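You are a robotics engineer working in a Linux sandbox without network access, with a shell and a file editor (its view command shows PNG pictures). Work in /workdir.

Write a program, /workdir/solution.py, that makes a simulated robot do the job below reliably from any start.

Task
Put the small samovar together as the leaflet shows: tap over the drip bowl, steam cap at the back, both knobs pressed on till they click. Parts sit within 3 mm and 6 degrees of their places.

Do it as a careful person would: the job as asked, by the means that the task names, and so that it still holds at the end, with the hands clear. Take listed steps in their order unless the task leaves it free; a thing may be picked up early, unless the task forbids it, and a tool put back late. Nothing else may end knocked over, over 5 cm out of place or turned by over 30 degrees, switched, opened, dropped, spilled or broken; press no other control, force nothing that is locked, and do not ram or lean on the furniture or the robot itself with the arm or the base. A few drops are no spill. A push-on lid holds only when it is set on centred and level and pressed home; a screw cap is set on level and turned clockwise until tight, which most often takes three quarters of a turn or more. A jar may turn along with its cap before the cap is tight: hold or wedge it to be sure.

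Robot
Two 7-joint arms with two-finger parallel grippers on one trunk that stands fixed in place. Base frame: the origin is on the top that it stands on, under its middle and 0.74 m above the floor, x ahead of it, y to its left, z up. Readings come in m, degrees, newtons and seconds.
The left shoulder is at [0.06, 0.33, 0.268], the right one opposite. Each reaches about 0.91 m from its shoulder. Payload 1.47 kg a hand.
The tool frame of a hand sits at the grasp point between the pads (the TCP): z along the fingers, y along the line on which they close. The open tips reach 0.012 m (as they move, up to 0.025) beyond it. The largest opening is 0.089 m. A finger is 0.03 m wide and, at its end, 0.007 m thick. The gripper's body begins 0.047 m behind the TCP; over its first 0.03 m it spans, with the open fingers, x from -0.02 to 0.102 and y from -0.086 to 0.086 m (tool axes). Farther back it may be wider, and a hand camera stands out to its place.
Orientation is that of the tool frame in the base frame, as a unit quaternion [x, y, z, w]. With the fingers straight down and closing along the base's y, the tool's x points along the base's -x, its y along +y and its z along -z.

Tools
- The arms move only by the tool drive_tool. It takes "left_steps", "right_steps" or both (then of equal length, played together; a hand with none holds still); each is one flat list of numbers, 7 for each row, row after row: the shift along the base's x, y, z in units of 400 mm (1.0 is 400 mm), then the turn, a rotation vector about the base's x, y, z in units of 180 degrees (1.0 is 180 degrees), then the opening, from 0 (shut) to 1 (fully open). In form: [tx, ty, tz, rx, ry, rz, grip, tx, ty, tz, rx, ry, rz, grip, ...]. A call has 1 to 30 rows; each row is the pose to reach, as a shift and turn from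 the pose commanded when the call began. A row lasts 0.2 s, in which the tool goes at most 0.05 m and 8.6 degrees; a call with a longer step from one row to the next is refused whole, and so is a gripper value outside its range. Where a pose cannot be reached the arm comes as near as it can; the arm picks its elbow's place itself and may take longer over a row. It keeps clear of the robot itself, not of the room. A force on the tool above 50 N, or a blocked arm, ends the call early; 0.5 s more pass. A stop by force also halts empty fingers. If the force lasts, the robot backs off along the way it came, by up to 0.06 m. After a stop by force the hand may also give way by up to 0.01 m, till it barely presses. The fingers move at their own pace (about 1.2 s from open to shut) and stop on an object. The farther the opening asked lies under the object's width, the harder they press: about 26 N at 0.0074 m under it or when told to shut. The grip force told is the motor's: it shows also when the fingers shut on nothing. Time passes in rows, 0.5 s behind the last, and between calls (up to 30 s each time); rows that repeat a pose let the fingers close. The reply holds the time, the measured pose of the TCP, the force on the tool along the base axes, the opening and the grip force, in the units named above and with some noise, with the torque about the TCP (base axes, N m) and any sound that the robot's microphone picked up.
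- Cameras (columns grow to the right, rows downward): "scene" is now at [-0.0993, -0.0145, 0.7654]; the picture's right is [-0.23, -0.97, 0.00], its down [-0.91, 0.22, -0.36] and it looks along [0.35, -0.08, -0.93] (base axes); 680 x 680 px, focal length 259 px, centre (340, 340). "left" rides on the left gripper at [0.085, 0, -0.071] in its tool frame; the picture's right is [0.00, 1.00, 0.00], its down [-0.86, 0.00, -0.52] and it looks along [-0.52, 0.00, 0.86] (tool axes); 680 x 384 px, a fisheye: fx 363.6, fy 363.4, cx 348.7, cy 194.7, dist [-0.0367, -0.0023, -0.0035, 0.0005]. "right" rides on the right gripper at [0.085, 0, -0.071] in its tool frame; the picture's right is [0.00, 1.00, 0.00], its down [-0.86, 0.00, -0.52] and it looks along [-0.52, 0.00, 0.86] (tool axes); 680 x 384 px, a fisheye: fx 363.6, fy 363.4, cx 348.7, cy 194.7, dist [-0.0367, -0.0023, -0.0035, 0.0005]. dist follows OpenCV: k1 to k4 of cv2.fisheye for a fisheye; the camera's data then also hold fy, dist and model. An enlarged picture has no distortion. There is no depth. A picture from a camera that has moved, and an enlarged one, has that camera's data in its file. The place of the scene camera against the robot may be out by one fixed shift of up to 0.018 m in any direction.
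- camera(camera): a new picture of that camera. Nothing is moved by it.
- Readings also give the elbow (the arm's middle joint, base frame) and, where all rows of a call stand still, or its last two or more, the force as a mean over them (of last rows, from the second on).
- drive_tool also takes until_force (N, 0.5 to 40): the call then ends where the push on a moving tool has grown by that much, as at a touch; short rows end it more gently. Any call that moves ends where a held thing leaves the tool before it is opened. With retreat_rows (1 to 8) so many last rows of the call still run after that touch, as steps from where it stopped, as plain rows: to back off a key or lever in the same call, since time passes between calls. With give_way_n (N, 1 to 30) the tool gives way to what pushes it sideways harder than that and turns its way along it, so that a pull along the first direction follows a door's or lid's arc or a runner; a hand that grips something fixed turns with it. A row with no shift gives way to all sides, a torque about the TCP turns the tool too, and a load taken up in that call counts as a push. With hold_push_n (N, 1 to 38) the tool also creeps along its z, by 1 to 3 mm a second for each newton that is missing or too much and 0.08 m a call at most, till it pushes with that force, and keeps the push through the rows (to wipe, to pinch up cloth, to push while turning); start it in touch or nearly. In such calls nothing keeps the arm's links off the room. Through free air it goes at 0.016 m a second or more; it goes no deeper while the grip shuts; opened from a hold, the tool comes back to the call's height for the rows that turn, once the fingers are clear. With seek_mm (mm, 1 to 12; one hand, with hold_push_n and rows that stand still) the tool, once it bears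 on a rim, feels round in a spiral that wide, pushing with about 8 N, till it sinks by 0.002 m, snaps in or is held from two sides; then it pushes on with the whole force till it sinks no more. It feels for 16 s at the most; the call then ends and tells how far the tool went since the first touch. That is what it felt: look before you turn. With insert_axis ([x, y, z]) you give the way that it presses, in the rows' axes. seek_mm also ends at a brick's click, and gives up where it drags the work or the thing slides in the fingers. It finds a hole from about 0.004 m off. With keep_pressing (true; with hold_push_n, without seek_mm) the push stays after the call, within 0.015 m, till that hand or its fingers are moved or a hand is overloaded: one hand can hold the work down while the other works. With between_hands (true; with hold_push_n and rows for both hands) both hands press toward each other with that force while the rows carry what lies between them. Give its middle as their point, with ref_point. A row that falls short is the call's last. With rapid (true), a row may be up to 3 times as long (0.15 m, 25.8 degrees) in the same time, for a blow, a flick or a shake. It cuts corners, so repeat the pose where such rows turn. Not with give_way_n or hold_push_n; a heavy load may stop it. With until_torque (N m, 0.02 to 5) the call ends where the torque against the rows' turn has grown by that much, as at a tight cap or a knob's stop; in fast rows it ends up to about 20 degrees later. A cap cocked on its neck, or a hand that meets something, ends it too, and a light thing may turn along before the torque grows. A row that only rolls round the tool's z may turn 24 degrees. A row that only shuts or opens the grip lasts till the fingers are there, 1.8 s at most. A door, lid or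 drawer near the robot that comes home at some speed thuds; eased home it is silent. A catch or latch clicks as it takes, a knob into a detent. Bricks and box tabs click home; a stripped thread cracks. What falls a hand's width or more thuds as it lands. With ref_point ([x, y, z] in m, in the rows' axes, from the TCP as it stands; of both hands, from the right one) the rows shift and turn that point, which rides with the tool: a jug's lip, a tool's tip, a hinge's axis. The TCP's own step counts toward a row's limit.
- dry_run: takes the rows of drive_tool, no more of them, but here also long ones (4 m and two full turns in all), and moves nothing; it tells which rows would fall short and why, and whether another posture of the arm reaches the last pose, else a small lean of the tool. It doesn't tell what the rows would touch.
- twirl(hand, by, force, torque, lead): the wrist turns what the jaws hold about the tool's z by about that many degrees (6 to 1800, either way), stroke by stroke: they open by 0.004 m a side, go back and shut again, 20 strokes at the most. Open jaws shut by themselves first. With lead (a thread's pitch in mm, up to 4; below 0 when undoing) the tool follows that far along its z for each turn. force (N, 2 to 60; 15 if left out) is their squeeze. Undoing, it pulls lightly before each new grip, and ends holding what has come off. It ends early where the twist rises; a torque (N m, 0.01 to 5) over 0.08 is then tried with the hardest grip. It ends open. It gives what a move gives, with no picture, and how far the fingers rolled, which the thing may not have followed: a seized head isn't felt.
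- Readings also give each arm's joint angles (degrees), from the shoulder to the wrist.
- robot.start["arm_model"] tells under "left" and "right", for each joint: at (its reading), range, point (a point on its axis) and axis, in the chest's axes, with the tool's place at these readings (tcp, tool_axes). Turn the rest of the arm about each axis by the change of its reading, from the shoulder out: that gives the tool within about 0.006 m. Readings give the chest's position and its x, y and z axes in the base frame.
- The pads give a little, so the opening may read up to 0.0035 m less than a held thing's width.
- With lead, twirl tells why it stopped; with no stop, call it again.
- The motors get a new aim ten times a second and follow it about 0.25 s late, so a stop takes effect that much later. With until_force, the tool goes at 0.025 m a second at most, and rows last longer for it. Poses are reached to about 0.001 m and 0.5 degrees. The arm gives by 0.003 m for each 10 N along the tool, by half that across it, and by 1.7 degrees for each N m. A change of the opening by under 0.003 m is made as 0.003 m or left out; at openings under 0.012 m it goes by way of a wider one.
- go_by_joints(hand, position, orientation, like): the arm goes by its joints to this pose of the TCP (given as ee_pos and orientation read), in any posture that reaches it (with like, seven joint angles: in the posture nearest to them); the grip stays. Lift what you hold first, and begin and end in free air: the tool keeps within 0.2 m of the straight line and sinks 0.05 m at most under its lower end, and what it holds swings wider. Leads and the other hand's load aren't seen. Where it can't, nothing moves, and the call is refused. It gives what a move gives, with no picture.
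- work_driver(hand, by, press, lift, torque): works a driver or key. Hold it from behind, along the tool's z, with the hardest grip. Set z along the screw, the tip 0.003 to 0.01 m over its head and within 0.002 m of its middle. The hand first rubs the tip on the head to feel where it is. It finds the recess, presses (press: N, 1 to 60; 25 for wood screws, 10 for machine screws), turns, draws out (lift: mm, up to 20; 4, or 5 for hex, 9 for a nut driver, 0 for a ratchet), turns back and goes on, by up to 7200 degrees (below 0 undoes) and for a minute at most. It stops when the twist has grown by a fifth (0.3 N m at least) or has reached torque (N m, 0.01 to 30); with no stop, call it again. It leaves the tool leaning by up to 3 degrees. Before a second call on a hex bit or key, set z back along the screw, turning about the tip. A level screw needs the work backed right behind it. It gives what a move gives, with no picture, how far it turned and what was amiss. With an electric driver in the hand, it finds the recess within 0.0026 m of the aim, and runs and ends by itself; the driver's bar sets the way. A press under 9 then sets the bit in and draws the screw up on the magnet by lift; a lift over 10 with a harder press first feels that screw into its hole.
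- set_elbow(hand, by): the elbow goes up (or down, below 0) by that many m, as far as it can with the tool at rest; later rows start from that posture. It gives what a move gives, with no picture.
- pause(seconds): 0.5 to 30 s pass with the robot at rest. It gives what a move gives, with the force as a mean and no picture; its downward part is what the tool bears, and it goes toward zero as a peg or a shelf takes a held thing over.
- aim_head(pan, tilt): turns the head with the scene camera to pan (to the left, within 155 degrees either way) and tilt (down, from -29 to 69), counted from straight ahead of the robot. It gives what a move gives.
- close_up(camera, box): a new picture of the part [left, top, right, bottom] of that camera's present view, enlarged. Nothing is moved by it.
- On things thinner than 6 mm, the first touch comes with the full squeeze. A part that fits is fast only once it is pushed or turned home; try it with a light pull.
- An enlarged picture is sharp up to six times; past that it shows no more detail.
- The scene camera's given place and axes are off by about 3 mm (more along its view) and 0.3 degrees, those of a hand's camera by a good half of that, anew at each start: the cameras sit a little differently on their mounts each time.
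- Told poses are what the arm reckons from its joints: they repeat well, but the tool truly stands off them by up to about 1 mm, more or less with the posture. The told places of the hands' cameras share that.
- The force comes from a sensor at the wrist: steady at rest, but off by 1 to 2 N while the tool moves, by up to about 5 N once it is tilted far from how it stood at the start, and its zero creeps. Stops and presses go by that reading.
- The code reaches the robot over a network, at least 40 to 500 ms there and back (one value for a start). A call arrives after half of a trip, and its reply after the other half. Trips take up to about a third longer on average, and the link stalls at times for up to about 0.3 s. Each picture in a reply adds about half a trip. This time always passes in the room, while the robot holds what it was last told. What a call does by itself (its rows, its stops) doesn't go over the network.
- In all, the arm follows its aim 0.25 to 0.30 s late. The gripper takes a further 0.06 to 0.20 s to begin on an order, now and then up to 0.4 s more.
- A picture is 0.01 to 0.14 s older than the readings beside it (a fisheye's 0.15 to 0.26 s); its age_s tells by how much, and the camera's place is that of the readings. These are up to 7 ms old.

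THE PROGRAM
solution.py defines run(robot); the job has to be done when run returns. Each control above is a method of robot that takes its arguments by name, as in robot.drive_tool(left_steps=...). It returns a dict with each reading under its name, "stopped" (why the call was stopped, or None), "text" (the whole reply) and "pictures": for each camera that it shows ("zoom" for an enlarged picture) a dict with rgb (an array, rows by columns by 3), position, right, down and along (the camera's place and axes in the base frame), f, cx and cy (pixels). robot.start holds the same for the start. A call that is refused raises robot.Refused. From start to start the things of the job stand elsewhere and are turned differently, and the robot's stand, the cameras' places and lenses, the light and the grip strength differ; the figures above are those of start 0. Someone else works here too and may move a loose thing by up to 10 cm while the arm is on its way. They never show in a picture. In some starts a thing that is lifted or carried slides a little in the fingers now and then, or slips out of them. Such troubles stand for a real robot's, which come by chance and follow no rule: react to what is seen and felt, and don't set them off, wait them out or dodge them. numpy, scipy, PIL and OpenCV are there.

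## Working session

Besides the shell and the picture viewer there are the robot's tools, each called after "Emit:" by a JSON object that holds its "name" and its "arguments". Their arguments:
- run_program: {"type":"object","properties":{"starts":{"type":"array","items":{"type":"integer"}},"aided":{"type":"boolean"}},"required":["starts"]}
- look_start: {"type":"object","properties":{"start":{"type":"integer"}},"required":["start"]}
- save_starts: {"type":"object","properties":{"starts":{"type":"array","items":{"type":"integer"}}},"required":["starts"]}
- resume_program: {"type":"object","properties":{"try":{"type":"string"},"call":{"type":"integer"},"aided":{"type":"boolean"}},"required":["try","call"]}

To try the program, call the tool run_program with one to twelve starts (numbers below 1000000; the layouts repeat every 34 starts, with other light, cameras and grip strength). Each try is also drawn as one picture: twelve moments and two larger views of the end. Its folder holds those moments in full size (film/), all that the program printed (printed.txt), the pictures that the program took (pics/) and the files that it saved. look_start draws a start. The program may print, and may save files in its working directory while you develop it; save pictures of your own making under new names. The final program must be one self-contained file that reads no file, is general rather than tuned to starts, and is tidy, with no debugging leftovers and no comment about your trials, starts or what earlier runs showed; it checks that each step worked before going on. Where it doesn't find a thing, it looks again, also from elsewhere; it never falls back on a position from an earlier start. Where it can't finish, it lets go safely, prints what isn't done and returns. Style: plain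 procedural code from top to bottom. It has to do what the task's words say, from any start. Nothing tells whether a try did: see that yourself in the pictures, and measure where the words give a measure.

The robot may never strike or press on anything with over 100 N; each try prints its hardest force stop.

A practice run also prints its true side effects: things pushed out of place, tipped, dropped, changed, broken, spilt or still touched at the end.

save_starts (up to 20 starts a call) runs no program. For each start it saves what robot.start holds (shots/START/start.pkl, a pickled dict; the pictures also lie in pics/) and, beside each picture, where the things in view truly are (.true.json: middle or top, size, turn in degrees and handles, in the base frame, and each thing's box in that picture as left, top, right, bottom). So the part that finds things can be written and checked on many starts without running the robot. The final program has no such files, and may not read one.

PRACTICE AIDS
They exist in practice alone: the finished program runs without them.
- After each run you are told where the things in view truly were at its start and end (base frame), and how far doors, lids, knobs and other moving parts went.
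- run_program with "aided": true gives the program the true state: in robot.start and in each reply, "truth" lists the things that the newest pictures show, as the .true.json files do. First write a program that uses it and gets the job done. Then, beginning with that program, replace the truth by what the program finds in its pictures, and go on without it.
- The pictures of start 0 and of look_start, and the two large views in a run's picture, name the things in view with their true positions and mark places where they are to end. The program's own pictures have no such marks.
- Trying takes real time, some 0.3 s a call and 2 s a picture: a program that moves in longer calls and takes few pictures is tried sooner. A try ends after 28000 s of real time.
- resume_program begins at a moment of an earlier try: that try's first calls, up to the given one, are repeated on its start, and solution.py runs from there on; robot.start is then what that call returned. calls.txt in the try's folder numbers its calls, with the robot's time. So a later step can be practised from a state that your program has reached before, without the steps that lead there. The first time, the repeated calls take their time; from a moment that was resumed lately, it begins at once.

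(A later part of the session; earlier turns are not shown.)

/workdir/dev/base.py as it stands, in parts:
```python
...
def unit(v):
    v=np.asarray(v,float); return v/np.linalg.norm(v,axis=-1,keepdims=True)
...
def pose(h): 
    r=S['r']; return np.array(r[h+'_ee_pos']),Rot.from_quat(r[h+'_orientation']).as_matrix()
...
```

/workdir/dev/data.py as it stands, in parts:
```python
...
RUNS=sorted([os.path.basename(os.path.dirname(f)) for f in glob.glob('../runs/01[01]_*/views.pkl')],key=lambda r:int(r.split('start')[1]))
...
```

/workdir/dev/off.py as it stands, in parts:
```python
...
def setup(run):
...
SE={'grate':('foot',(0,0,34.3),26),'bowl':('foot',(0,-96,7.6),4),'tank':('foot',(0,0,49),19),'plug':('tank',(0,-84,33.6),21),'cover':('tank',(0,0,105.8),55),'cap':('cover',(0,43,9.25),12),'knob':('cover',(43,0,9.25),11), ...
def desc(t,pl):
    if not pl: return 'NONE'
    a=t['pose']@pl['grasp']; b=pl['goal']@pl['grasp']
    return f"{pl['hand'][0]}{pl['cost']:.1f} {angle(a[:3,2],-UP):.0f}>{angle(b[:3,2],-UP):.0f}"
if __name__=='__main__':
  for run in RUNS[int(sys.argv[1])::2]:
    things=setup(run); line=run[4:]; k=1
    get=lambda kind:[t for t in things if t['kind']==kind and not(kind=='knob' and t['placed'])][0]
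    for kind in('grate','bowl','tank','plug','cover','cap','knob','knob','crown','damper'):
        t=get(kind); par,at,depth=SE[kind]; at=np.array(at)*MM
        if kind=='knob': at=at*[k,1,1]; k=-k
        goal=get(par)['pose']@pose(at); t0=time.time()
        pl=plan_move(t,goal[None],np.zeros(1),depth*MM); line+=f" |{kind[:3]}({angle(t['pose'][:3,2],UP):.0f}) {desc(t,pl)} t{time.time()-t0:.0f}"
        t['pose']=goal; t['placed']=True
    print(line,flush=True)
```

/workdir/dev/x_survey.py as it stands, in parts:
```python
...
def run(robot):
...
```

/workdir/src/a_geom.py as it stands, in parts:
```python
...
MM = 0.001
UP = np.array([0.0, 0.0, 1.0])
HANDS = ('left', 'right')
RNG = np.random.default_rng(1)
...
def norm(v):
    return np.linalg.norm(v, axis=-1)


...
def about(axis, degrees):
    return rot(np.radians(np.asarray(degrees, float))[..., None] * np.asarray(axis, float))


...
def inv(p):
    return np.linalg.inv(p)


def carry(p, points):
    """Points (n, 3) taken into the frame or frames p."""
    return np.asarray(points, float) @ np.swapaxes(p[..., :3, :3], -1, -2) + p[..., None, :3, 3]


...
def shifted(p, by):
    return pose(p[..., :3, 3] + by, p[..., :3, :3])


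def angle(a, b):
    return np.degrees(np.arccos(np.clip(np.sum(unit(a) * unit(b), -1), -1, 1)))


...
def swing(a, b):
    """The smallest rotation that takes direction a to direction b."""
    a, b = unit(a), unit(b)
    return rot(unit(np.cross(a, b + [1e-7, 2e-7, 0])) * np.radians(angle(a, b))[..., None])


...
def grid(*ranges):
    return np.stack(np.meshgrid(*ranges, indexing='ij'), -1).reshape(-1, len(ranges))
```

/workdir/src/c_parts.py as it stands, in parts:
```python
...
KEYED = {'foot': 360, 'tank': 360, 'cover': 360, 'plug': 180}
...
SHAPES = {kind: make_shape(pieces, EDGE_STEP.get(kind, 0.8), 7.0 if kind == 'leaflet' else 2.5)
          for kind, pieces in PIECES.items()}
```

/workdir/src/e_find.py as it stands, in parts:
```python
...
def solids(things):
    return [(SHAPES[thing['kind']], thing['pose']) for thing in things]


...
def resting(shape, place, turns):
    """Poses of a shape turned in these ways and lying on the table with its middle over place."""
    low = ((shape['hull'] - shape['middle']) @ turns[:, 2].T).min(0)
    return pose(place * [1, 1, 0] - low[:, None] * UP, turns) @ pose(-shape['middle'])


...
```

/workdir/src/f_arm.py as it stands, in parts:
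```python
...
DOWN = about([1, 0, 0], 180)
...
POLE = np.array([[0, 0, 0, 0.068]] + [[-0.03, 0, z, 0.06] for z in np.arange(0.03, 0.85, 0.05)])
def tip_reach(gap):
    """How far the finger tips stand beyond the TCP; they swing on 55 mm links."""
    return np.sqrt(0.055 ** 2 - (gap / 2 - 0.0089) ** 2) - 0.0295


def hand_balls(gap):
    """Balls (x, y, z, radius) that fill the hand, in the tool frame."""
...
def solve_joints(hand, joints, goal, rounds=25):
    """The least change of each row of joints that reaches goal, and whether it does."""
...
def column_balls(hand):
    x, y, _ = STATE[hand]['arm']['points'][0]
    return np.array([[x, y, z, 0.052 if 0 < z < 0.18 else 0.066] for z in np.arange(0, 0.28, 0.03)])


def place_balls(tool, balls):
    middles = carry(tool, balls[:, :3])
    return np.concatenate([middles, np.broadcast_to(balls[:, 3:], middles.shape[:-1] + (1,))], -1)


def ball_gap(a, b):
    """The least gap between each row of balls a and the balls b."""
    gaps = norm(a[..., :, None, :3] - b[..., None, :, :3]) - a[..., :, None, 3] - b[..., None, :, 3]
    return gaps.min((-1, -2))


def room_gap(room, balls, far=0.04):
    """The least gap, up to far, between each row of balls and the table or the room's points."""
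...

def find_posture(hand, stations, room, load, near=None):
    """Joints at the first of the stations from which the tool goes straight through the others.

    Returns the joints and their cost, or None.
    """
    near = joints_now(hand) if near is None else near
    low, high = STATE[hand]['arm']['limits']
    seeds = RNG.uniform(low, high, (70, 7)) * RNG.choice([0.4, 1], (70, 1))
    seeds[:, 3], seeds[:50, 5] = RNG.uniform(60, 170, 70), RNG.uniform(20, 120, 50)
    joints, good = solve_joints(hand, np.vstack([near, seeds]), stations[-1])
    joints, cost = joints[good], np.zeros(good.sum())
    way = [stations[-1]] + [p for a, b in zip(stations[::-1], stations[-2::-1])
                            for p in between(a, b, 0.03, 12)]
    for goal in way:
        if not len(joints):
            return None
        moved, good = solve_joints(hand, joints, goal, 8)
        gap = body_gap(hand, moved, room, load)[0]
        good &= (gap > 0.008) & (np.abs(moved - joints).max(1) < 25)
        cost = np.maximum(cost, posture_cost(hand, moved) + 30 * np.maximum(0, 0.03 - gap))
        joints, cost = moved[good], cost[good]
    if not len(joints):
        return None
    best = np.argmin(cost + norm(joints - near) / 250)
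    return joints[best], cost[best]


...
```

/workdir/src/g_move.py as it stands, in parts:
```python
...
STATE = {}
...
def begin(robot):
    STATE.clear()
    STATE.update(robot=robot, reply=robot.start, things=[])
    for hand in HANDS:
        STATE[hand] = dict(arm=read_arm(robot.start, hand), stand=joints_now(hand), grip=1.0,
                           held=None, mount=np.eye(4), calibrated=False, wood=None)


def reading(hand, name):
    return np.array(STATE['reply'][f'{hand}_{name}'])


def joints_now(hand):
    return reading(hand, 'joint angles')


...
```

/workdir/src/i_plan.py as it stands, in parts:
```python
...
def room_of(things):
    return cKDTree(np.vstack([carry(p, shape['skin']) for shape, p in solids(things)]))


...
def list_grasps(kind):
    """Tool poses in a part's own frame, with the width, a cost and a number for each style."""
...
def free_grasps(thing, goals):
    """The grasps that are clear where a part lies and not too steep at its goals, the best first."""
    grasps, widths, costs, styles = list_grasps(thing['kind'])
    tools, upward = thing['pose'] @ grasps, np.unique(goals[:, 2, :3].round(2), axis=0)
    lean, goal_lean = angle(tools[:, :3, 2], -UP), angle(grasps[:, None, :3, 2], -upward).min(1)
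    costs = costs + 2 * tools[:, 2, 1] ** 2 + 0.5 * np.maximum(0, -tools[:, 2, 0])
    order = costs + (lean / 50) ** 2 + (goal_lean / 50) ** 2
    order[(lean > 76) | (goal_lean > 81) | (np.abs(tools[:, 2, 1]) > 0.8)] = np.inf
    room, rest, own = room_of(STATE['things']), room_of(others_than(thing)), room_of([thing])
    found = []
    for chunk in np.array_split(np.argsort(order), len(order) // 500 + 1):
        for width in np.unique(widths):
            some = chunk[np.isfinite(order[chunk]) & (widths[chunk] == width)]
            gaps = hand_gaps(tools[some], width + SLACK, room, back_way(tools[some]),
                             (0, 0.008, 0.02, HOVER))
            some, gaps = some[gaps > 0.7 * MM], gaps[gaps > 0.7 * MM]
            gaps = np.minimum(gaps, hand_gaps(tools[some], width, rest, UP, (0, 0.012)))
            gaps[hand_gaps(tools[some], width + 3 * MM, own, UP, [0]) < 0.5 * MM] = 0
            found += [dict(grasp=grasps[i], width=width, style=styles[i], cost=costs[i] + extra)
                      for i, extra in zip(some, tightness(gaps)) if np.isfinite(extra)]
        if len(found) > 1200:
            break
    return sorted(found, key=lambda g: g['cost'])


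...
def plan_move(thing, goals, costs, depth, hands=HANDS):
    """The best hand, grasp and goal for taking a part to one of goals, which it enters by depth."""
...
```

```bash
cd /workdir/dev; export OMP_NUM_THREADS=1 OPENBLAS_NUM_THREADS=1; cat > t8.py <<'EOF'
from off import *
import cProfile,pstats
things=setup(RUNS[0])
t=[t for t in things if t['kind']=='bowl'][0]; goal=things[0]['pose']@pose([0,-.096,.0076])
cProfile.run("pl=plan_move(t,goal[None],np.zeros(1),.004)",'/tmp/p'); pstats.Stats('/tmp/p').sort_stats('cumtime').print_stats(14)
P=np.vstack([carry(p,s['skin']) for s,p in solids(things)]); print(len(P),len(hand_balls(.05)))
Q=place_balls(np.array([t['pose']@g for g in list_grasps('bowl')[0][2500:3500]]),hand_balls(.06)).reshape(-1,4)
for kw in({},dict(balanced_tree=False),dict(balanced_tree=False,compact_nodes=False),dict(leafsize=32,balanced_tree=False,compact_nodes=False)):
    t0=time.time(); T=cKDTree(P,**kw); t1=time.time(); o=[]
    for lo,hi in((0,.006),(.006,.012),(.012,.025),(.025,1)):
        q=Q[(Q[:,3]>=lo)&(Q[:,3]<hi)]; t2=time.time(); T.query(q[:,:3],distance_upper_bound=q[:,3].max()+.005); o.append((len(q),round(time.time()-t2,3)))
    print(kw,t1-t0,o)
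EOF
python t8.py | grep -v '^$' | cut -c1-150
```

```text
Sat Jan  2 15:43:47 2027    /tmp/p
         1419496 function calls in 14.784 seconds
   Ordered by: cumulative time
   List reduced from 223 to 14 due to restriction <14>
   ncalls  tottime  percall  cumtime  percall filename:lineno(function)
        1    0.000    0.000   14.784   14.784 {built-in method builtins.exec}
        1    0.002    0.002   14.783   14.783 <string>:1(<module>)
        1    0.051    0.051   14.781   14.781 /workdir/src/i_plan.py:119(plan_move)
      267   10.599    0.040   10.625    0.040 /workdir/src/f_arm.py:101(room_gap)
       39    0.003    0.000    7.678    0.197 /workdir/src/i_plan.py:34(hand_gaps)
       85    0.019    0.000    6.513    0.077 /workdir/src/f_arm.py:150(find_posture)
        1    0.004    0.004    5.862    5.862 /workdir/src/i_plan.py:76(free_grasps)
      171    0.016    0.000    4.572    0.027 /workdir/src/f_arm.py:113(body_gap)
       15    0.001    0.000    1.958    0.131 /workdir/src/i_plan.py:101(placings)
      256    0.286    0.001    1.889    0.007 /workdir/src/f_arm.py:54(solve_joints)
      513    0.557    0.001    1.361    0.003 /workdir/src/f_arm.py:95(ball_gap)
     5133    0.007    0.000    0.833    0.000 /workdir/src/a_geom.py:26(norm)
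    37489    0.805    0.000    0.805    0.000 {method 'reduce' of 'numpy.ufunc' objects}
216753 120
{} 0.05814981460571289 [(76000, 0.057), (23000, 0.032), (13000, 0.042), (8000, 0.075)]
{'balanced_tree': False} 0.0348360538482666 [(76000, 0.069), (23000, 0.036), (13000, 0.044), (8000, 0.076)]
{'balanced_tree': False, 'compact_nodes': False} 0.02675914764404297 [(76000, 0.046), (23000, 0.003), (13000, 0.002), (8000, 0.001)]
{'leafsize': 32, 'balanced_tree': False, 'compact_nodes': False} 0.022804975509643555 [(76000, 0.04), (23000, 0.003), (13000, 0.002), (8000, 0.001)]
```

```bash
cd /workdir && python - <<'EOF'
p='src/i_plan.py'; s=open(p).read()
s=s.replace("""    return cKDTree(np.vstack([carry(p, shape['skin']) for shape, p in solids(things)]))""","""    points = np.vstack([carry(p, shape['skin']) for shape, p in solids(things)])
    return cKDTree(points, leafsize=32, balanced_tree=False, compact_nodes=False)""")
s=s.replace("if len(found) > 1200:","if len(found) > 900:")
open(p,'w').write(s)
EOF
cd dev; export OMP_NUM_THREADS=1 OPENBLAS_NUM_THREADS=1; python t8.py | grep -v '^$' | cut -c1-150 | head -18; (timeout 500 python off.py 0 > /tmp/o0 2>&1 & timeout 500 python off.py 1 > /tmp/o1 2>&1; wait); cat /tmp/o0 /tmp/o1
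```

```text
Sat Jan  2 15:44:04 2027    /tmp/p
         1412894 function calls in 5.065 seconds
   Ordered by: cumulative time
   List reduced from 223 to 14 due to restriction <14>
   ncalls  tottime  percall  cumtime  percall filename:lineno(function)
        1    0.000    0.000    5.065    5.065 {built-in method builtins.exec}
        1    0.002    0.002    5.065    5.065 <string>:1(<module>)
        1    0.051    0.051    5.062    5.062 /workdir/src/i_plan.py:120(plan_move)
       85    0.021    0.000    3.971    0.047 /workdir/src/f_arm.py:150(find_posture)
      256    0.303    0.001    2.005    0.008 /workdir/src/f_arm.py:54(solve_joints)
      171    0.026    0.000    1.911    0.011 /workdir/src/f_arm.py:113(body_gap)
      513    0.626    0.001    1.598    0.003 /workdir/src/f_arm.py:95(ball_gap)
     5109    0.008    0.000    1.000    0.000 /workdir/src/a_geom.py:26(norm)
    37280    0.870    0.000    0.870    0.000 {method 'reduce' of 'numpy.ufunc' objects}
     2733    0.186    0.000    0.698    0.000 /workdir/src/a_geom.py:35(rotvec)
      260    0.611    0.002    0.628    0.002 /workdir/src/f_arm.py:101(room_gap)
     2990    0.429    0.000    0.601    0.000 /workdir/src/f_arm.py:41(forward)
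start0 |gra(19) r1.1 4>15 t9 |bow(0) r1.2 15>15 t6 |tan(0) l0.4 0>0 t1 |plu(0) r0.6 0>0 t2 |cov(0) r0.4 0>0 t2 |cap(0) r1.1 0>0 t4 |kno(180) NONE t0 |kno(93) NONE t2 |cro(0) r2.0 15>15 t10 |dam(0) r1.2 8>8 t13
start2 |gra(0) r0.4 0>0 t2 |bow(0) r0.2 0>0 t3 |tan(0) l0.9 0>0 t1 |plu(0) r0.7 0>0 t1 |cov(9) r0.5 9>0 t2 |cap(0) r1.1 0>0 t3 |kno(93) r6.5 55>38 t4 |kno(93) r8.1 48>45 t3 |cro(0) r0.2 0>0 t1 |dam(0) r0.6 0>0 t3
start4 |gra(1) l0.3 1>0 t1 |bow(0) r1.4 15>15 t8 |tan(0) l0.2 0>0 t2 |plu(0) r1.1 0>0 t1 |cov(0) r0.5 0>0 t2 |cap(88) r7.3 66>23 t2 |kno(94) r12.8 19>75 t4 |kno(94) r8.0 57>38 t5 |cro(20) r2.9 26>30 t8 |dam(23) r0.9 23>0 t1
start7 |gra(1) r0.2 1>1 t2 |bow(1) r0.6 1>1 t3 |tan(0) r1.1 0>1 t1 |plu(0) r0.6 0>1 t2 |cov(0) r0.3 0>1 t2 |cap(0) r0.7 0>1 t2 |kno(93) r8.2 48>44 t3 |kno(94) r6.8 19>76 t3 |cro(0) r1.2 0>1 t5 |dam(0) r0.6 0>1 t1
start9 |gra(17) r1.0 3>15 t7 |bow(0) l2.0 15>15 t9 |tan(0) l0.3 0>0 t1 |plu(1) r1.7 1>0 t2 |cov(0) r0.3 0>0 t2 |cap(0) r1.3 7>7 t4 |kno(93) NONE t3 |kno(94) r10.4 19>75 t5 |cro(13) r1.0 4>15 t5 |dam(0) r0.6 0>0 t2
start12 |gra(23) l0.8 16>7 t2 |bow(1) r0.6 1>0 t2 |tan(0) r0.4 0>0 t1 |plu(0) r0.7 0>0 t2 |cov(0) r0.3 0>0 t3 |cap(0) r0.8 0>0 t2 |kno(92) r6.4 62>30 t2 |kno(94) r7.0 19>75 t4 |cro(0) r0.7 0>0 t6 |dam(0) r0.3 0>0 t3
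start17 |gra(0) l0.4 0>0 t4 |bow(0) r1.5 15>15 t9 |tan(0) l0.3 0>0 t1 |plu(100) NONE t0 |cov(0) r0.4 0>0 t2 |cap(0) r1.3 0>0 t11 |kno(79) r5.1 34>45 t5 |kno(92) r6.4 69>23 t4 |cro(1) r0.6 1>0 t2 |dam(0) r0.6 0>0 t1
start1 |gra(0) r0.6 0>0 t3 |bow(0) r0.5 0>0 t2 |tan(0) l0.9 0>0 t2 |plu(0) r0.7 0>0 t2 |cov(0) r0.5 0>0 t2 |cap(0) r1.0 0>0 t2 |kno(43) r2.9 13>30 t9 |kno(94) r6.6 56>37 t3 |cro(0) r1.5 15>15 t6 |dam(22) r0.9 22>0 t3
start3 |gra(0) r0.2 0>0 t2 |bow(25) r1.8 6>30 t5 |tan(1) r0.9 1>0 t1 |plu(0) r1.2 0>0 t2 |cov(0) r0.2 0>0 t2 |cap(0) r1.4 7>8 t6 |kno(144) NONE t0 |kno(94) r8.6 19>75 t4 |cro(17) l1.7 27>15 t2 |dam(0) r0.2 0>0 t2
start6 |gra(0) r0.4 0>0 t2 |bow(26) r1.2 15>15 t4 |tan(0) r0.5 0>0 t1 |plu(0) r0.9 0>0 t2 |cov(0) r0.6 0>0 t3 |cap(0) r0.9 0>0 t2 |kno(93) l6.7 56>38 t3 |kno(92) r6.1 62>30 t4 |cro(13) r0.6 13>0 t1 |dam(0) r1.6 15>15 t10
start8 |gra(0) l0.9 0>0 t11 |bow(25) r2.4 13>30 t3 |tan(1) l0.3 1>0 t1 |plu(0) r1.7 0>0 t2 |cov(0) r1.0 0>0 t4 |cap(0) r0.9 0>0 t2 |kno(94) l8.4 19>75 t3 |kno(94) r10.9 19>75 t5 |cro(0) r1.5 15>15 t7 |dam(31) r1.2 24>7 t1
start10 |gra(0) r1.8 7>7 t7 |bow(0) l1.3 15>15 t9 |tan(0) l0.2 0>0 t1 |plu(1) l1.2 1>0 t2 |cov(0) r0.4 0>0 t1 |cap(126) NONE t0 |kno(94) r6.6 57>37 t3 |kno(94) l6.0 71>23 t3 |cro(0) l0.2 0>0 t1 |dam(29) l1.7 9>30 t7
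start13 |gra(0) r0.2 0>0 t2 |bow(21) r1.2 7>15 t3 |tan(0) l0.6 0>0 t1 |plu(0) r0.7 0>0 t2 |cov(9) r1.2 12>15 t4 |cap(0) r0.9 0>0 t2 |kno(110) NONE t2 |kno(91) r6.6 61>30 t3 |cro(0) r0.9 0>0 t4 |dam(0) r0.5 0>0 t2
start18 |gra(0) r0.5 0>0 t1 |bow(0) r0.5 0>0 t2 |tan(46) l2.8 20>30 t1 |plu(100) NONE t0 |cov(1) r0.4 1>0 t2 |cap(1) r0.8 1>0 t2 |kno(0) r1.3 15>15 t5 |kno(94) r6.3 71>22 t4 |cro(16) r2.3 16>30 t9 |dam(20) r0.8 6>15 t1
```

```bash
cd /workdir && cat > src/i_plan.py <<'EOF'
# ---------------------------------------------------------------- planning a grasp and a move

# For each part: the height on its axis at which the pads take it, its width there (both in mm)
# and the turns about its axis that the jaws may have.
ANY_TURN = range(0, 360, 15)
GRIPS = {
    'grate': [(27, 14.8, ANY_TURN)],
    'bowl': [(26, 55.6, ANY_TURN)],
    'tank': [(139, 39.5, (0, 180, 20, 160, 200, 340, 45, 135, 225, 315, 90, 270))],
    'plug': [(39, 4.6, (0, 180)), (37.6, 26.8, (90, 270))],
    'cover': [(20, 54, ANY_TURN)],
    'cap': [(9, 17.8, ANY_TURN), (13, 17.8, ANY_TURN)],
    'knob': [(16, 19, ANY_TURN), (19.5, 19, ANY_TURN)],
    'crown': [(35, 59, ANY_TURN)],
    'damper': [(32, 17.7, ANY_TURN)],
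}
SLACK, HOVER, TIGHT = 8 * MM, 0.045, 0.7 * MM


def back_way(tools):
    """The way out from between the open fingers: up and back along them."""
    way, across = UP - tools[..., :3, 2], tools[..., :3, 1]
    return unit(way - across * np.sum(way * across, -1, keepdims=True))


def hand_gaps(tools, gap, room, ways, steps):
    """The hand's least gap to the room as it moves from each tool pose along its way."""
    balls, least = hand_balls(gap), np.full(len(tools), 0.005)
    balls = balls + np.outer(np.clip(-balls[:, 2] / 15, 0, 0.004), [0, 0, 0, 1])
    for step in steps:
        some = least > 0
        moved = shifted(tools, step * ways)[some]
        least[some] = np.minimum(least[some], room_gap(room, place_balls(moved, balls), 0.005))
    return least


def tightness(gaps):
    return np.where(gaps > TIGHT, 3 * np.maximum(0, 1 - gaps / (3.5 * MM)) ** 2, np.inf)


def lean_cost(tools):
    """A cost for a leaning tool, more if its camera hangs under it."""
    lean = angle(tools[..., :3, 2], -UP)
    cost = (lean / 50) ** 2 + 2 * tools[..., 2, 1] ** 2 + 0.5 * np.maximum(0, -tools[..., 2, 0])
    return np.where((lean < 81) & (np.abs(tools[..., 2, 1]) < 0.8), cost, np.inf)


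def list_grasps(kind):
    """Ways to take a part: the tool's pose in its frame, the jaws' turn, the width and a cost."""
    rows = []
    for number, (height, width, turns) in enumerate(GRIPS[kind]):
        pitches = np.arange(-30, 31, 15) if kind == 'tank' else np.arange(-165, 166, 7.5 if width < 30 else 15)
        for pitch, aside, deep in grid(pitches, np.arange(-12, 13, 2), (3, 4.5, 6.5)):
            cost = 0.3 * number + abs(pitch) / 60 + (aside / 10) ** 2 * (0.5 + width / 20)
            cost += {3: 1.5, 4.5: 0.3, 6.5: 0}[deep] + (abs(aside) > 10)
            rows += [(height, width, turn, pitch, aside, deep, cost) for turn in turns]
    height, width, turn, pitch, aside, deep, cost = np.array(rows).T
    if kind == 'tank':
        cost += 2.5 * np.abs(np.sin(np.radians(turn)))
    tools = pose(height[:, None] * MM * UP, about(UP, turn) @ about([0, 1, 0], pitch) @ DOWN)
    offset = np.c_[aside * MM, 0 * aside, deep * MM - tip_reach(width * MM)]
    return tools @ pose(offset), turn, width * MM, cost


def best_attitudes(holds, widths, aim):
    """For each hold, the one of an aim's attitudes that suits it best, and its cost."""
    tools = aim['attitudes'] @ holds[:, None]
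    tips = np.array([[x, y, 0, 1] for x in (-0.012, 0.012) for y in (-1, 1)]) * np.ones((len(holds), 1, 1))
    tips[..., 1] *= widths[:, None] / 2 + 3.5 * MM
    tips[..., 2] = tip_reach(widths)[:, None] - 3.6 * MM
    gaps = np.einsum('nak,ntk->nat', tools[:, :, 2], tips).min(2) - 3.7 * MM - aim['floor']
    costs = aim['attitude costs'] + lean_cost(tools) + tightness(gaps)
    return aim['attitudes'][costs.argmin(1)], costs.min(1)


def free_grasps(thing, aim):
    """The grasps that are clear where a part lies and that suit the aim, the best first."""
    grasps, turns, widths, costs = list_grasps(thing['kind'])
    costs = costs + lean_cost(thing['pose'] @ grasps)
    grasps, turns, widths, costs = (v[np.isfinite(costs)] for v in (grasps, turns, widths, costs))
    holds = grasps if aim['keyed'] else pose(turn=about(UP, -turns)) @ grasps
    attitudes, extra = best_attitudes(holds, widths, aim)
    costs, tools = costs + extra, thing['pose'] @ grasps
    room, rest, own = room_of(STATE['things']), room_of(others_than(thing)), room_of([thing])
    order, found = np.argsort(costs)[:np.isfinite(costs).sum()], []
    for chunk in np.array_split(order, len(order) // 500 + 1):
        for width in np.unique(widths[chunk]):
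            some = chunk[widths[chunk] == width]
            gaps = hand_gaps(tools[some], width + SLACK, room, back_way(tools[some]),
                             (0, 0.008, 0.02, HOVER))
            some, gaps = some[gaps > TIGHT], gaps[gaps > TIGHT]
            gaps = np.minimum(gaps, hand_gaps(tools[some], width, rest, UP, (0, 0.012)))
            gaps[hand_gaps(tools[some], width + 3 * MM, own, UP, [0]) < 0.5 * MM] = 0
            found += [dict(grasp=grasps[i], width=width, stance=attitudes[i] @ holds[i], cost=costs[i] + c)
                      for i, c in zip(some, tightness(gaps)) if np.isfinite(c)]
        if len(found) > 900:
            break
    return sorted(found, key=lambda g: g['cost'])


def held_grasps(thing, aim):
    """The grasp that a hand already has, in the form that free_grasps gives."""
    grasp, width = inv(thing['in hand']), thing['width']
    hold = grasp if aim['keyed'] else pose(turn=about(UP, np.degrees(np.arctan2(*grasp[:2, 1])))) @ grasp
    attitudes, costs = best_attitudes(hold[None], np.array([width]), aim)
    return [dict(grasp=grasp, width=width, stance=attitudes[0] @ hold, cost=costs[0])]


def free_ends(grasp, aim, room):
    """The tool poses at an aim's frames where the hand is clear, and their costs."""
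    tools, width = aim['frames'] @ grasp['stance'], grasp['width']
    gaps = hand_gaps(tools, width + SLACK - 1.5 * MM, room, back_way(tools), (0, 0.012, HOVER))
    some = gaps > TIGHT
    gaps[some] = np.minimum(gaps[some], hand_gaps(tools[some], width, room, UP, (0, aim['depth'] + 0.012)))
    return tools[gaps > TIGHT], (aim['frame costs'] + tightness(gaps))[gaps > TIGHT]


def plan_move(thing, aim):
    """The best hand, grasp, end pose and arm postures for taking a part to an aim, or None."""
    holder = [hand for hand in HANDS if STATE[hand]['held'] is thing]
    room, pairs, ends, counts = room_of(others_than(thing)), [], {}, {}
    for grasp in held_grasps(thing, aim) if holder else free_grasps(thing, aim):
        tool = thing['pose'] @ grasp['grasp']
        way, style = (tuple(p[:3].round(3).ravel()) for p in (tool[:, :3], grasp['stance']))
        if counts.get(way, 0) >= 2 or (style not in ends and len(ends) > 10000 / (len(aim['frames']) + 30)):
            continue
        if style not in ends:
            ends[style] = free_ends(grasp, aim, room)
        tools, costs = ends[style]
        counts[way] = counts.get(way, 0) + (len(tools) > 0)
        for hand in holder or HANDS:
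            total = grasp['cost'] + costs + reach_cost(hand, tools) + 0.15 * (hand != STATE['active'])
            total += 0 if holder else reach_cost(hand, tool[None])
            pairs += [(total[i], hand, grasp, tool, tools[i]) for i in np.argsort(total)[:30] if total[i] < 99]
    best, postures = None, {}
    for total, hand, grasp, tool, end in sorted(pairs, key=lambda pair: pair[0]):
        if len(postures) > (50 if best else 250) or (best and total + 0.5 > best['cost']):
            break
        load, joints = hand_balls(grasp['width'] + SLACK), [joints_now(hand)] if holder else []
        for stations in ([shifted(tool, HOVER * back_way(tool)), tool],
                         [shifted(end, (aim['depth'] + 0.025) * UP), end])[len(joints):]:
            at = stations[1]
            key = (hand, len(joints), *at[:3, :3].round(1).ravel(), *np.round(at[:3, 3] / 0.025))
            if key not in postures:
                postures[key] = find_posture(hand, stations, room, load, joints[0] if joints else None)
            if postures[key] is None:
                break
            total, joints = total + postures[key][1], joints + [postures[key][0]]
        if len(joints) == 2:
            total += norm(joints[0] - joints[1]) / 500
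            if best is None or total < best['cost']:
                best = dict(grasp, hand=hand, cost=total, end=end, joints=joints, aim=aim)
    return best


def seat_pose(thing):
    return thing['parent']['pose'] @ pose(thing['seat'])


def seat_aim(thing):
    """The aim that stands for a part's seat, at every turn that the part may have there."""
    period = KEYED.get(thing['kind'], 15)
    frames = seat_pose(thing) @ pose(turn=about(UP, np.arange(0, 360, period)))
    return {'frames': frames, 'frame costs': 0, 'attitudes': np.eye(4)[None], 'attitude costs': 0,
            'floor': -1, 'depth': thing['depth'], 'keyed': thing['kind'] in KEYED, 'seat': True}


def floor_levels(points):
    """The height of the table or board under each point."""
    level = np.zeros(points.shape[:-1])
    for board in STATE['things']:
        if 'board' in board['kind']:
            local = (points - board['pose'][:3, 3]) @ board['pose'][:3, :3]
            level[np.all(np.abs(local[..., :2]) < [0.13, 0.15], -1)] = 9 * MM
    return level


def table_aim(thing, tilts, lying=False):
    """The aim that stands for free level spots, handy for the arm that best reaches the part's seat."""
    shape, seat = SHAPES[thing['kind']], seat_pose(thing)[:3, 3]
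    column = min((STATE[hand]['arm']['points'][0] for hand in HANDS),
                 key=lambda p: abs(norm(seat[:2] - p[:2]) - 0.41)) * [1, 1, 0]
    centre = np.mean([t['pose'][:3, 3] for t in STATE['things'] if 'board' in t['kind']], 0)
    spots = grid(np.arange(-0.14, 0.2, 0.02), np.arange(-0.46, 0.47, 0.02), [0]) + centre * [1, 1, 0]
    ring = about(UP, np.arange(0, 360, 30))[:, :, 0] * (min(shape['radius'], 0.06) + 0.012)
    levels = floor_levels(spots[:, None] + ring)
    spots = (spots + levels[:, :1] * UP)[np.ptp(levels, axis=1) == 0]
    points = room_of(others_than(thing)).data
    space = cKDTree(points[points[:, 2] > 0.01][::3, :2]).query(spots[:, :2])[0] - shape['radius']
    costs = 8 * np.abs(norm(spots - column) - 0.38) + 12 * np.maximum(0, 0.09 - space)
    costs += np.where(space > 0.025, RNG.uniform(0, 0.2, len(spots)), np.inf)
    frames, frame_costs = [], []
    while len(frames) < 120 and np.isfinite(costs.min()):
        place, cost = spots[costs.argmin()], costs.min()
        costs[norm(spots - place) < 0.06] = np.inf
        for turn in about(UP, np.arange(0, 360, 30)):
            frames.append(pose(place, turn))
            frame_costs.append(cost)
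    tilt, side, drop = grid(tilts, (1, -1), (0.5, 2.5, 4.5)).T
    attitudes = shifted(resting(shape, np.zeros(3), about([0, 1, 0], tilt * side)), drop[:, None] * MM * UP)
    return {'frames': np.array(frames).reshape(-1, 4, 4), 'frame costs': np.array(frame_costs),
            'attitudes': attitudes, 'attitude costs': (tilt - tilts[0]) / (40 if lying else 12) + (drop / 3) ** 2,
            'floor': 0, 'depth': 0.01, 'keyed': False, 'seat': False}


def choose_plan(thing):
    """Straight to its seat if the grasp is a good one; else first stood up, or laid down, on the table."""
    kind, tilt = thing['kind'], angle(thing['pose'][:3, 2], UP)
    direct = plan_move(thing, seat_aim(thing))
    if direct and (direct['cost'] < 3.5 or thing['set down'] > 3 or (tilt < 10 and thing['set down'])):
        return direct
    settles = {'knob': (0, 8), 'cap': (0, 10, 20), 'crown': (0, 20), 'damper': (0, 15), 'plug': (0,),
               'tank': (0,)}.get(kind, (0, 20, 40, 60))
    return (plan_move(thing, table_aim(thing, settles)) or direct
            or (tilt > 45 and plan_move(thing, table_aim(thing, (95, 110, 125), True))))
EOF
python - <<'EOF'
p='src/f_arm.py'; s=open(p).read()
s=s.replace("""    gaps = norm(a[..., :, None, :3] - b[..., None, :, :3]) - a[..., :, None, 3] - b[..., None, :, 3]
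    return gaps.min((-1, -2))""","""    square = (np.sum(a[..., :3] ** 2, -1)[..., None] + np.sum(b[..., :3] ** 2, -1)[..., None, :]
              - 2 * a[..., :3] @ np.swapaxes(b[..., :3], -1, -2))
    return ((np.sqrt(np.abs(square)) - b[..., None, :, 3]).min(-1) - a[..., 3]).min(-1)""")
s=s.replace("""def find_posture(""",'''def reach_cost(hand, tools):
    """A rough cost of reaching tool poses, inf where the wrist would be out of range."""
    wrist = tools[:, :3, 3] - 0.3 * tools[:, :3, 2] - STATE[hand]['arm']['points'][1]
    far, inward = norm(wrist), np.maximum(0, -np.sum(tools[:, :2, 2] * unit(wrist[:, :2]), 1))
    cost = inward + 8 * np.maximum(0, far - 0.6) + 8 * np.maximum(0, 0.25 - far)
    body = place_balls(tools, np.array([[0, 0, -0.09, 0.03], [0, 0, -0.2, 0.04], [0.09, 0, -0.08, 0.02]]))
    clear = ball_gap(body, np.vstack([column_balls('left'), column_balls('right'), POLE])) > 0
    return np.where((far < 0.74) & (far > 0.12) & clear, cost, np.inf)


def find_posture(''')
s=s.replace("""    seeds = RNG.uniform(low, high, (70, 7)) * RNG.choice([0.4, 1], (70, 1))
    seeds[:, 3], seeds[:50, 5] = RNG.uniform(60, 170, 70), RNG.uniform(20, 120, 50)
    joints, good = solve_joints(hand, np.vstack([near, seeds]), stations[-1])""","""    seeds = RNG.uniform(low, high, (50, 7)) * RNG.choice([0.1, 0.4, 1], (50, 1))
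    seeds[:, 3], seeds[:36, 5] = RNG.uniform(60, 170, 50), RNG.uniform(20, 120, 36)
    seeds[:, 6] = RNG.uniform(low[6], high[6], 50)
    joints, good = solve_joints(hand, np.vstack([near, seeds]), stations[-1], 20)""")
open(p,'w').write(s)
p='src/g_move.py'; s=open(p).read()
s=s.replace("reply=robot.start, things=[])","reply=robot.start, things=[], active=None)")
s=s.replace("def reading(",'''def others_than(*these):
    return [thing for thing in STATE['things'] if all(thing is not one for one in these)]


def room_of(things):
    points = np.vstack([carry(p, shape['skin']) for shape, p in solids(things)])
    return cKDTree(points, leafsize=32, balanced_tree=False, compact_nodes=False)


def reading(''',1)
open(p,'w').write(s)
p='dev/off.py'; s=open(p).read()
a=s.index("def desc")
s=s[:a]+'''def desc(t,pl):
    if not pl: return 'NONE'
    a=t['pose']@pl['grasp']; b=pl['end']; g=b@inv(pl['grasp'])
    return f"{pl['hand'][0]}{pl['cost']:.1f} {angle(a[:3,2],-UP):.0f}>{angle(b[:3,2],-UP):.0f}"+('' if pl['aim']['seat'] else f" T{angle(g[:3,2],UP):.0f}")
if __name__=='__main__':
  for run in RUNS[int(sys.argv[1])::2]:
    things=setup(run); line=run[4:]; k=1; t00=time.time()
    get=lambda kind:[t for t in things if t['kind']==kind and not(kind=='knob' and t['placed'])][0]
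    for kind in('grate','bowl','tank','plug','cover','cap','knob','knob','crown','damper'):
        t=get(kind); par,at,depth=SE[kind]; at=np.array(at)*MM
        if kind=='knob': at=at*[k,1,1]; k=-k
        t.update(parent=get(par),seat=at,depth=depth*MM); t['set down']=0; line+=f" |{kind[:3]}({angle(t['pose'][:3,2],UP):.0f})"
        for i in range(4):
            pl=choose_plan(t); line+=' '+desc(t,pl)
            if not pl or pl['aim']['seat']: break
            g=pl['end']@inv(pl['grasp']); ax=g[:3,2]; t['set down']+=1
            turn=np.eye(3) if ax[2]>.3 else swing(UP,unit(ax*[1,1,0])-.05*UP)
            t['pose']=resting(SHAPES[kind],g[:3,3],turn[None])[0]; t['pose'][2,3]+=floor_levels(g[None,:3,3])[0]
        t['pose']=seat_pose(t); t['placed']=True
    print(line,f't{time.time()-t00:.0f}',flush=True)
'''
open(p,'w').write(s)
EOF
cd dev; export OMP_NUM_THREADS=1 OPENBLAS_NUM_THREADS=1; (timeout 560 python off.py 0 > /tmp/o0 2>&1 & timeout 560 python off.py 1 > /tmp/o1 2>&1; wait); cat /tmp/o0 /tmp/o1
```

```text
start0 |gra(19) r1.7 12>8 |bow(0) r1.6 15>15 |tan(0) l0.5 0>0 |plu(0) r0.7 0>0 |cov(0) r0.5 0>0 |cap(0) r1.3 0>0 |kno(180) r8.8 45>10 T125 r6.6 10>75 T8 l0.6 0>0 |kno(93) r11.0 11>75 T8 l0.5 0>0 |cro(0) r2.0 15>15 |dam(0) r1.7 0>0 t69
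start2 |gra(0) r0.6 0>0 |bow(0) r0.5 0>0 |tan(0) l1.0 0>0 |plu(0) r0.9 0>0 |cov(9) r0.6 9>0 |cap(0) r1.3 7>7 |kno(93) r6.8 55>38 T0 r0.5 0>0 |kno(93) r7.3 48>37 T8 r0.7 0>0 |cro(0) r0.5 0>0 |dam(0) r0.6 0>0 t49
start4 |gra(1) l0.5 1>0 |bow(0) r1.5 0>0 |tan(0) l0.4 0>0 |plu(0) r1.2 0>0 |cov(0) r0.7 0>0 |cap(88) r6.9 6>73 T10 l1.1 0>0 |kno(94) r10.3 11>75 T8 l0.9 0>0 |kno(94) r6.9 57>30 T8 l0.6 0>0 |cro(20) r3.1 10>15 |dam(23) r1.0 23>0 t58
start7 |gra(1) r0.3 1>1 |bow(1) r0.6 1>1 |tan(0) r1.3 0>1 |plu(0) r0.7 0>1 |cov(0) r0.4 0>1 |cap(0) r0.9 0>1 |kno(93) r7.4 48>37 T8 r0.7 0>1 |kno(94) r6.7 11>75 T8 r0.5 0>1 |cro(0) r1.2 0>1 |dam(0) r0.6 0>1 t40
start9 |gra(17) r1.7 9>7 |bow(0) r2.4 15>15 |tan(0) l0.4 0>0 |plu(1) r1.7 7>8 |cov(0) r0.5 0>0 |cap(0) r1.4 0>0 |kno(93) r9.3 10>75 T8 r0.7 0>0 |kno(94) l8.0 11>75 T8 l0.6 0>0 |cro(13) r1.3 13>0 |dam(0) r0.7 0>0 t45
start12 |gra(23) l0.9 16>7 |bow(1) r0.7 1>0 |tan(0) r0.5 0>0 |plu(0) r0.8 0>0 |cov(0) r0.4 0>0 |cap(0) r1.0 0>0 |kno(92) r6.9 55>30 T8 r0.7 0>0 |kno(94) r7.2 12>75 T8 r0.5 0>0 |cro(0) r0.9 0>0 |dam(0) r0.4 0>0 t47
start17 |gra(0) r0.8 0>0 |bow(0) l3.0 0>0 |tan(0) l0.4 0>0 |plu(100) r12.7 33>68 T0 l0.9 0>0 |cov(0) r0.6 0>0 |cap(0) r1.4 0>0 |kno(79) r5.2 34>45 T0 l0.5 0>0 |kno(92) r6.1 69>23 T0 l0.5 0>0 |cro(1) r0.6 1>0 |dam(0) r0.6 0>0 t61
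start1 |gra(0) r0.7 0>0 |bow(0) r0.6 0>0 |tan(0) l1.1 0>0 |plu(0) r0.9 0>0 |cov(0) r0.6 0>0 |cap(0) r1.1 0>0 |kno(43) r3.1 8>38 |kno(94) r7.0 49>37 T8 r0.5 0>0 |cro(0) r2.2 15>15 |dam(22) r1.0 22>0 t38
start3 |gra(0) r0.6 0>0 |bow(25) l2.3 19>15 |tan(1) r0.9 1>0 |plu(0) r1.4 7>7 |cov(0) r0.3 0>0 |cap(0) r1.6 8>8 |kno(144) r5.7 18>3 T125 l7.1 78>15 T0 r0.6 0>0 |kno(94) r8.4 12>75 T8 r0.4 0>0 |cro(17) l2.1 29>15 |dam(0) r0.4 0>0 t75
start6 |gra(0) r0.5 0>0 |bow(26) r1.5 15>15 |tan(0) r0.6 0>0 |plu(0) r0.7 0>0 |cov(0) r0.6 0>0 |cap(0) r1.1 0>0 |kno(93) r7.4 78>15 T0 r0.5 0>0 |kno(92) r6.5 62>22 T8 r0.7 0>0 |cro(13) r0.7 13>0 |dam(0) r1.9 8>7 t49
start8 |gra(0) l1.0 0>0 |bow(25) r2.5 13>30 |tan(1) l0.4 1>0 |plu(0) r1.8 0>0 |cov(0) r1.1 0>0 |cap(0) r1.1 0>0 |kno(94) r8.1 49>37 T8 l0.6 0>0 |kno(94) r7.9 12>75 T8 l0.5 0>0 |cro(0) r2.2 15>15 |dam(31) r1.5 24>8 t49
start10 |gra(0) l6.0 0>0 T0 r1.0 0>0 |bow(0) l1.6 0>0 |tan(0) l0.4 0>0 |plu(1) l1.4 1>0 |cov(0) r0.6 0>0 |cap(126) r7.5 14>18 T110 r6.9 70>13 T10 l1.0 0>0 |kno(94) l7.2 12>75 T8 l0.6 0>0 |kno(94) l5.7 79>15 T0 r0.6 0>0 |cro(0) l0.3 0>0 |dam(29) l2.3 15>23 t72
start13 |gra(0) r0.6 0>0 |bow(21) r1.4 7>15 |tan(0) l0.8 0>0 |plu(0) r0.8 0>0 |cov(9) r1.3 12>15 |cap(0) r0.9 0>0 |kno(110) r14.8 35>67 T8 r0.5 0>0 |kno(91) r6.6 9>75 T8 r0.7 0>0 |cro(0) r1.0 0>0 |dam(0) r0.6 0>0 t37
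start18 |gra(0) r0.3 0>0 |bow(0) r0.5 0>0 |tan(46) l2.9 20>30 |plu(100) NONE |cov(1) r0.5 1>0 |cap(1) r1.1 1>0 |kno(0) r1.3 0>0 |kno(94) r6.7 71>23 T0 r0.5 0>0 |cro(16) r2.7 2>15 |dam(20) r0.9 6>15 t34
```

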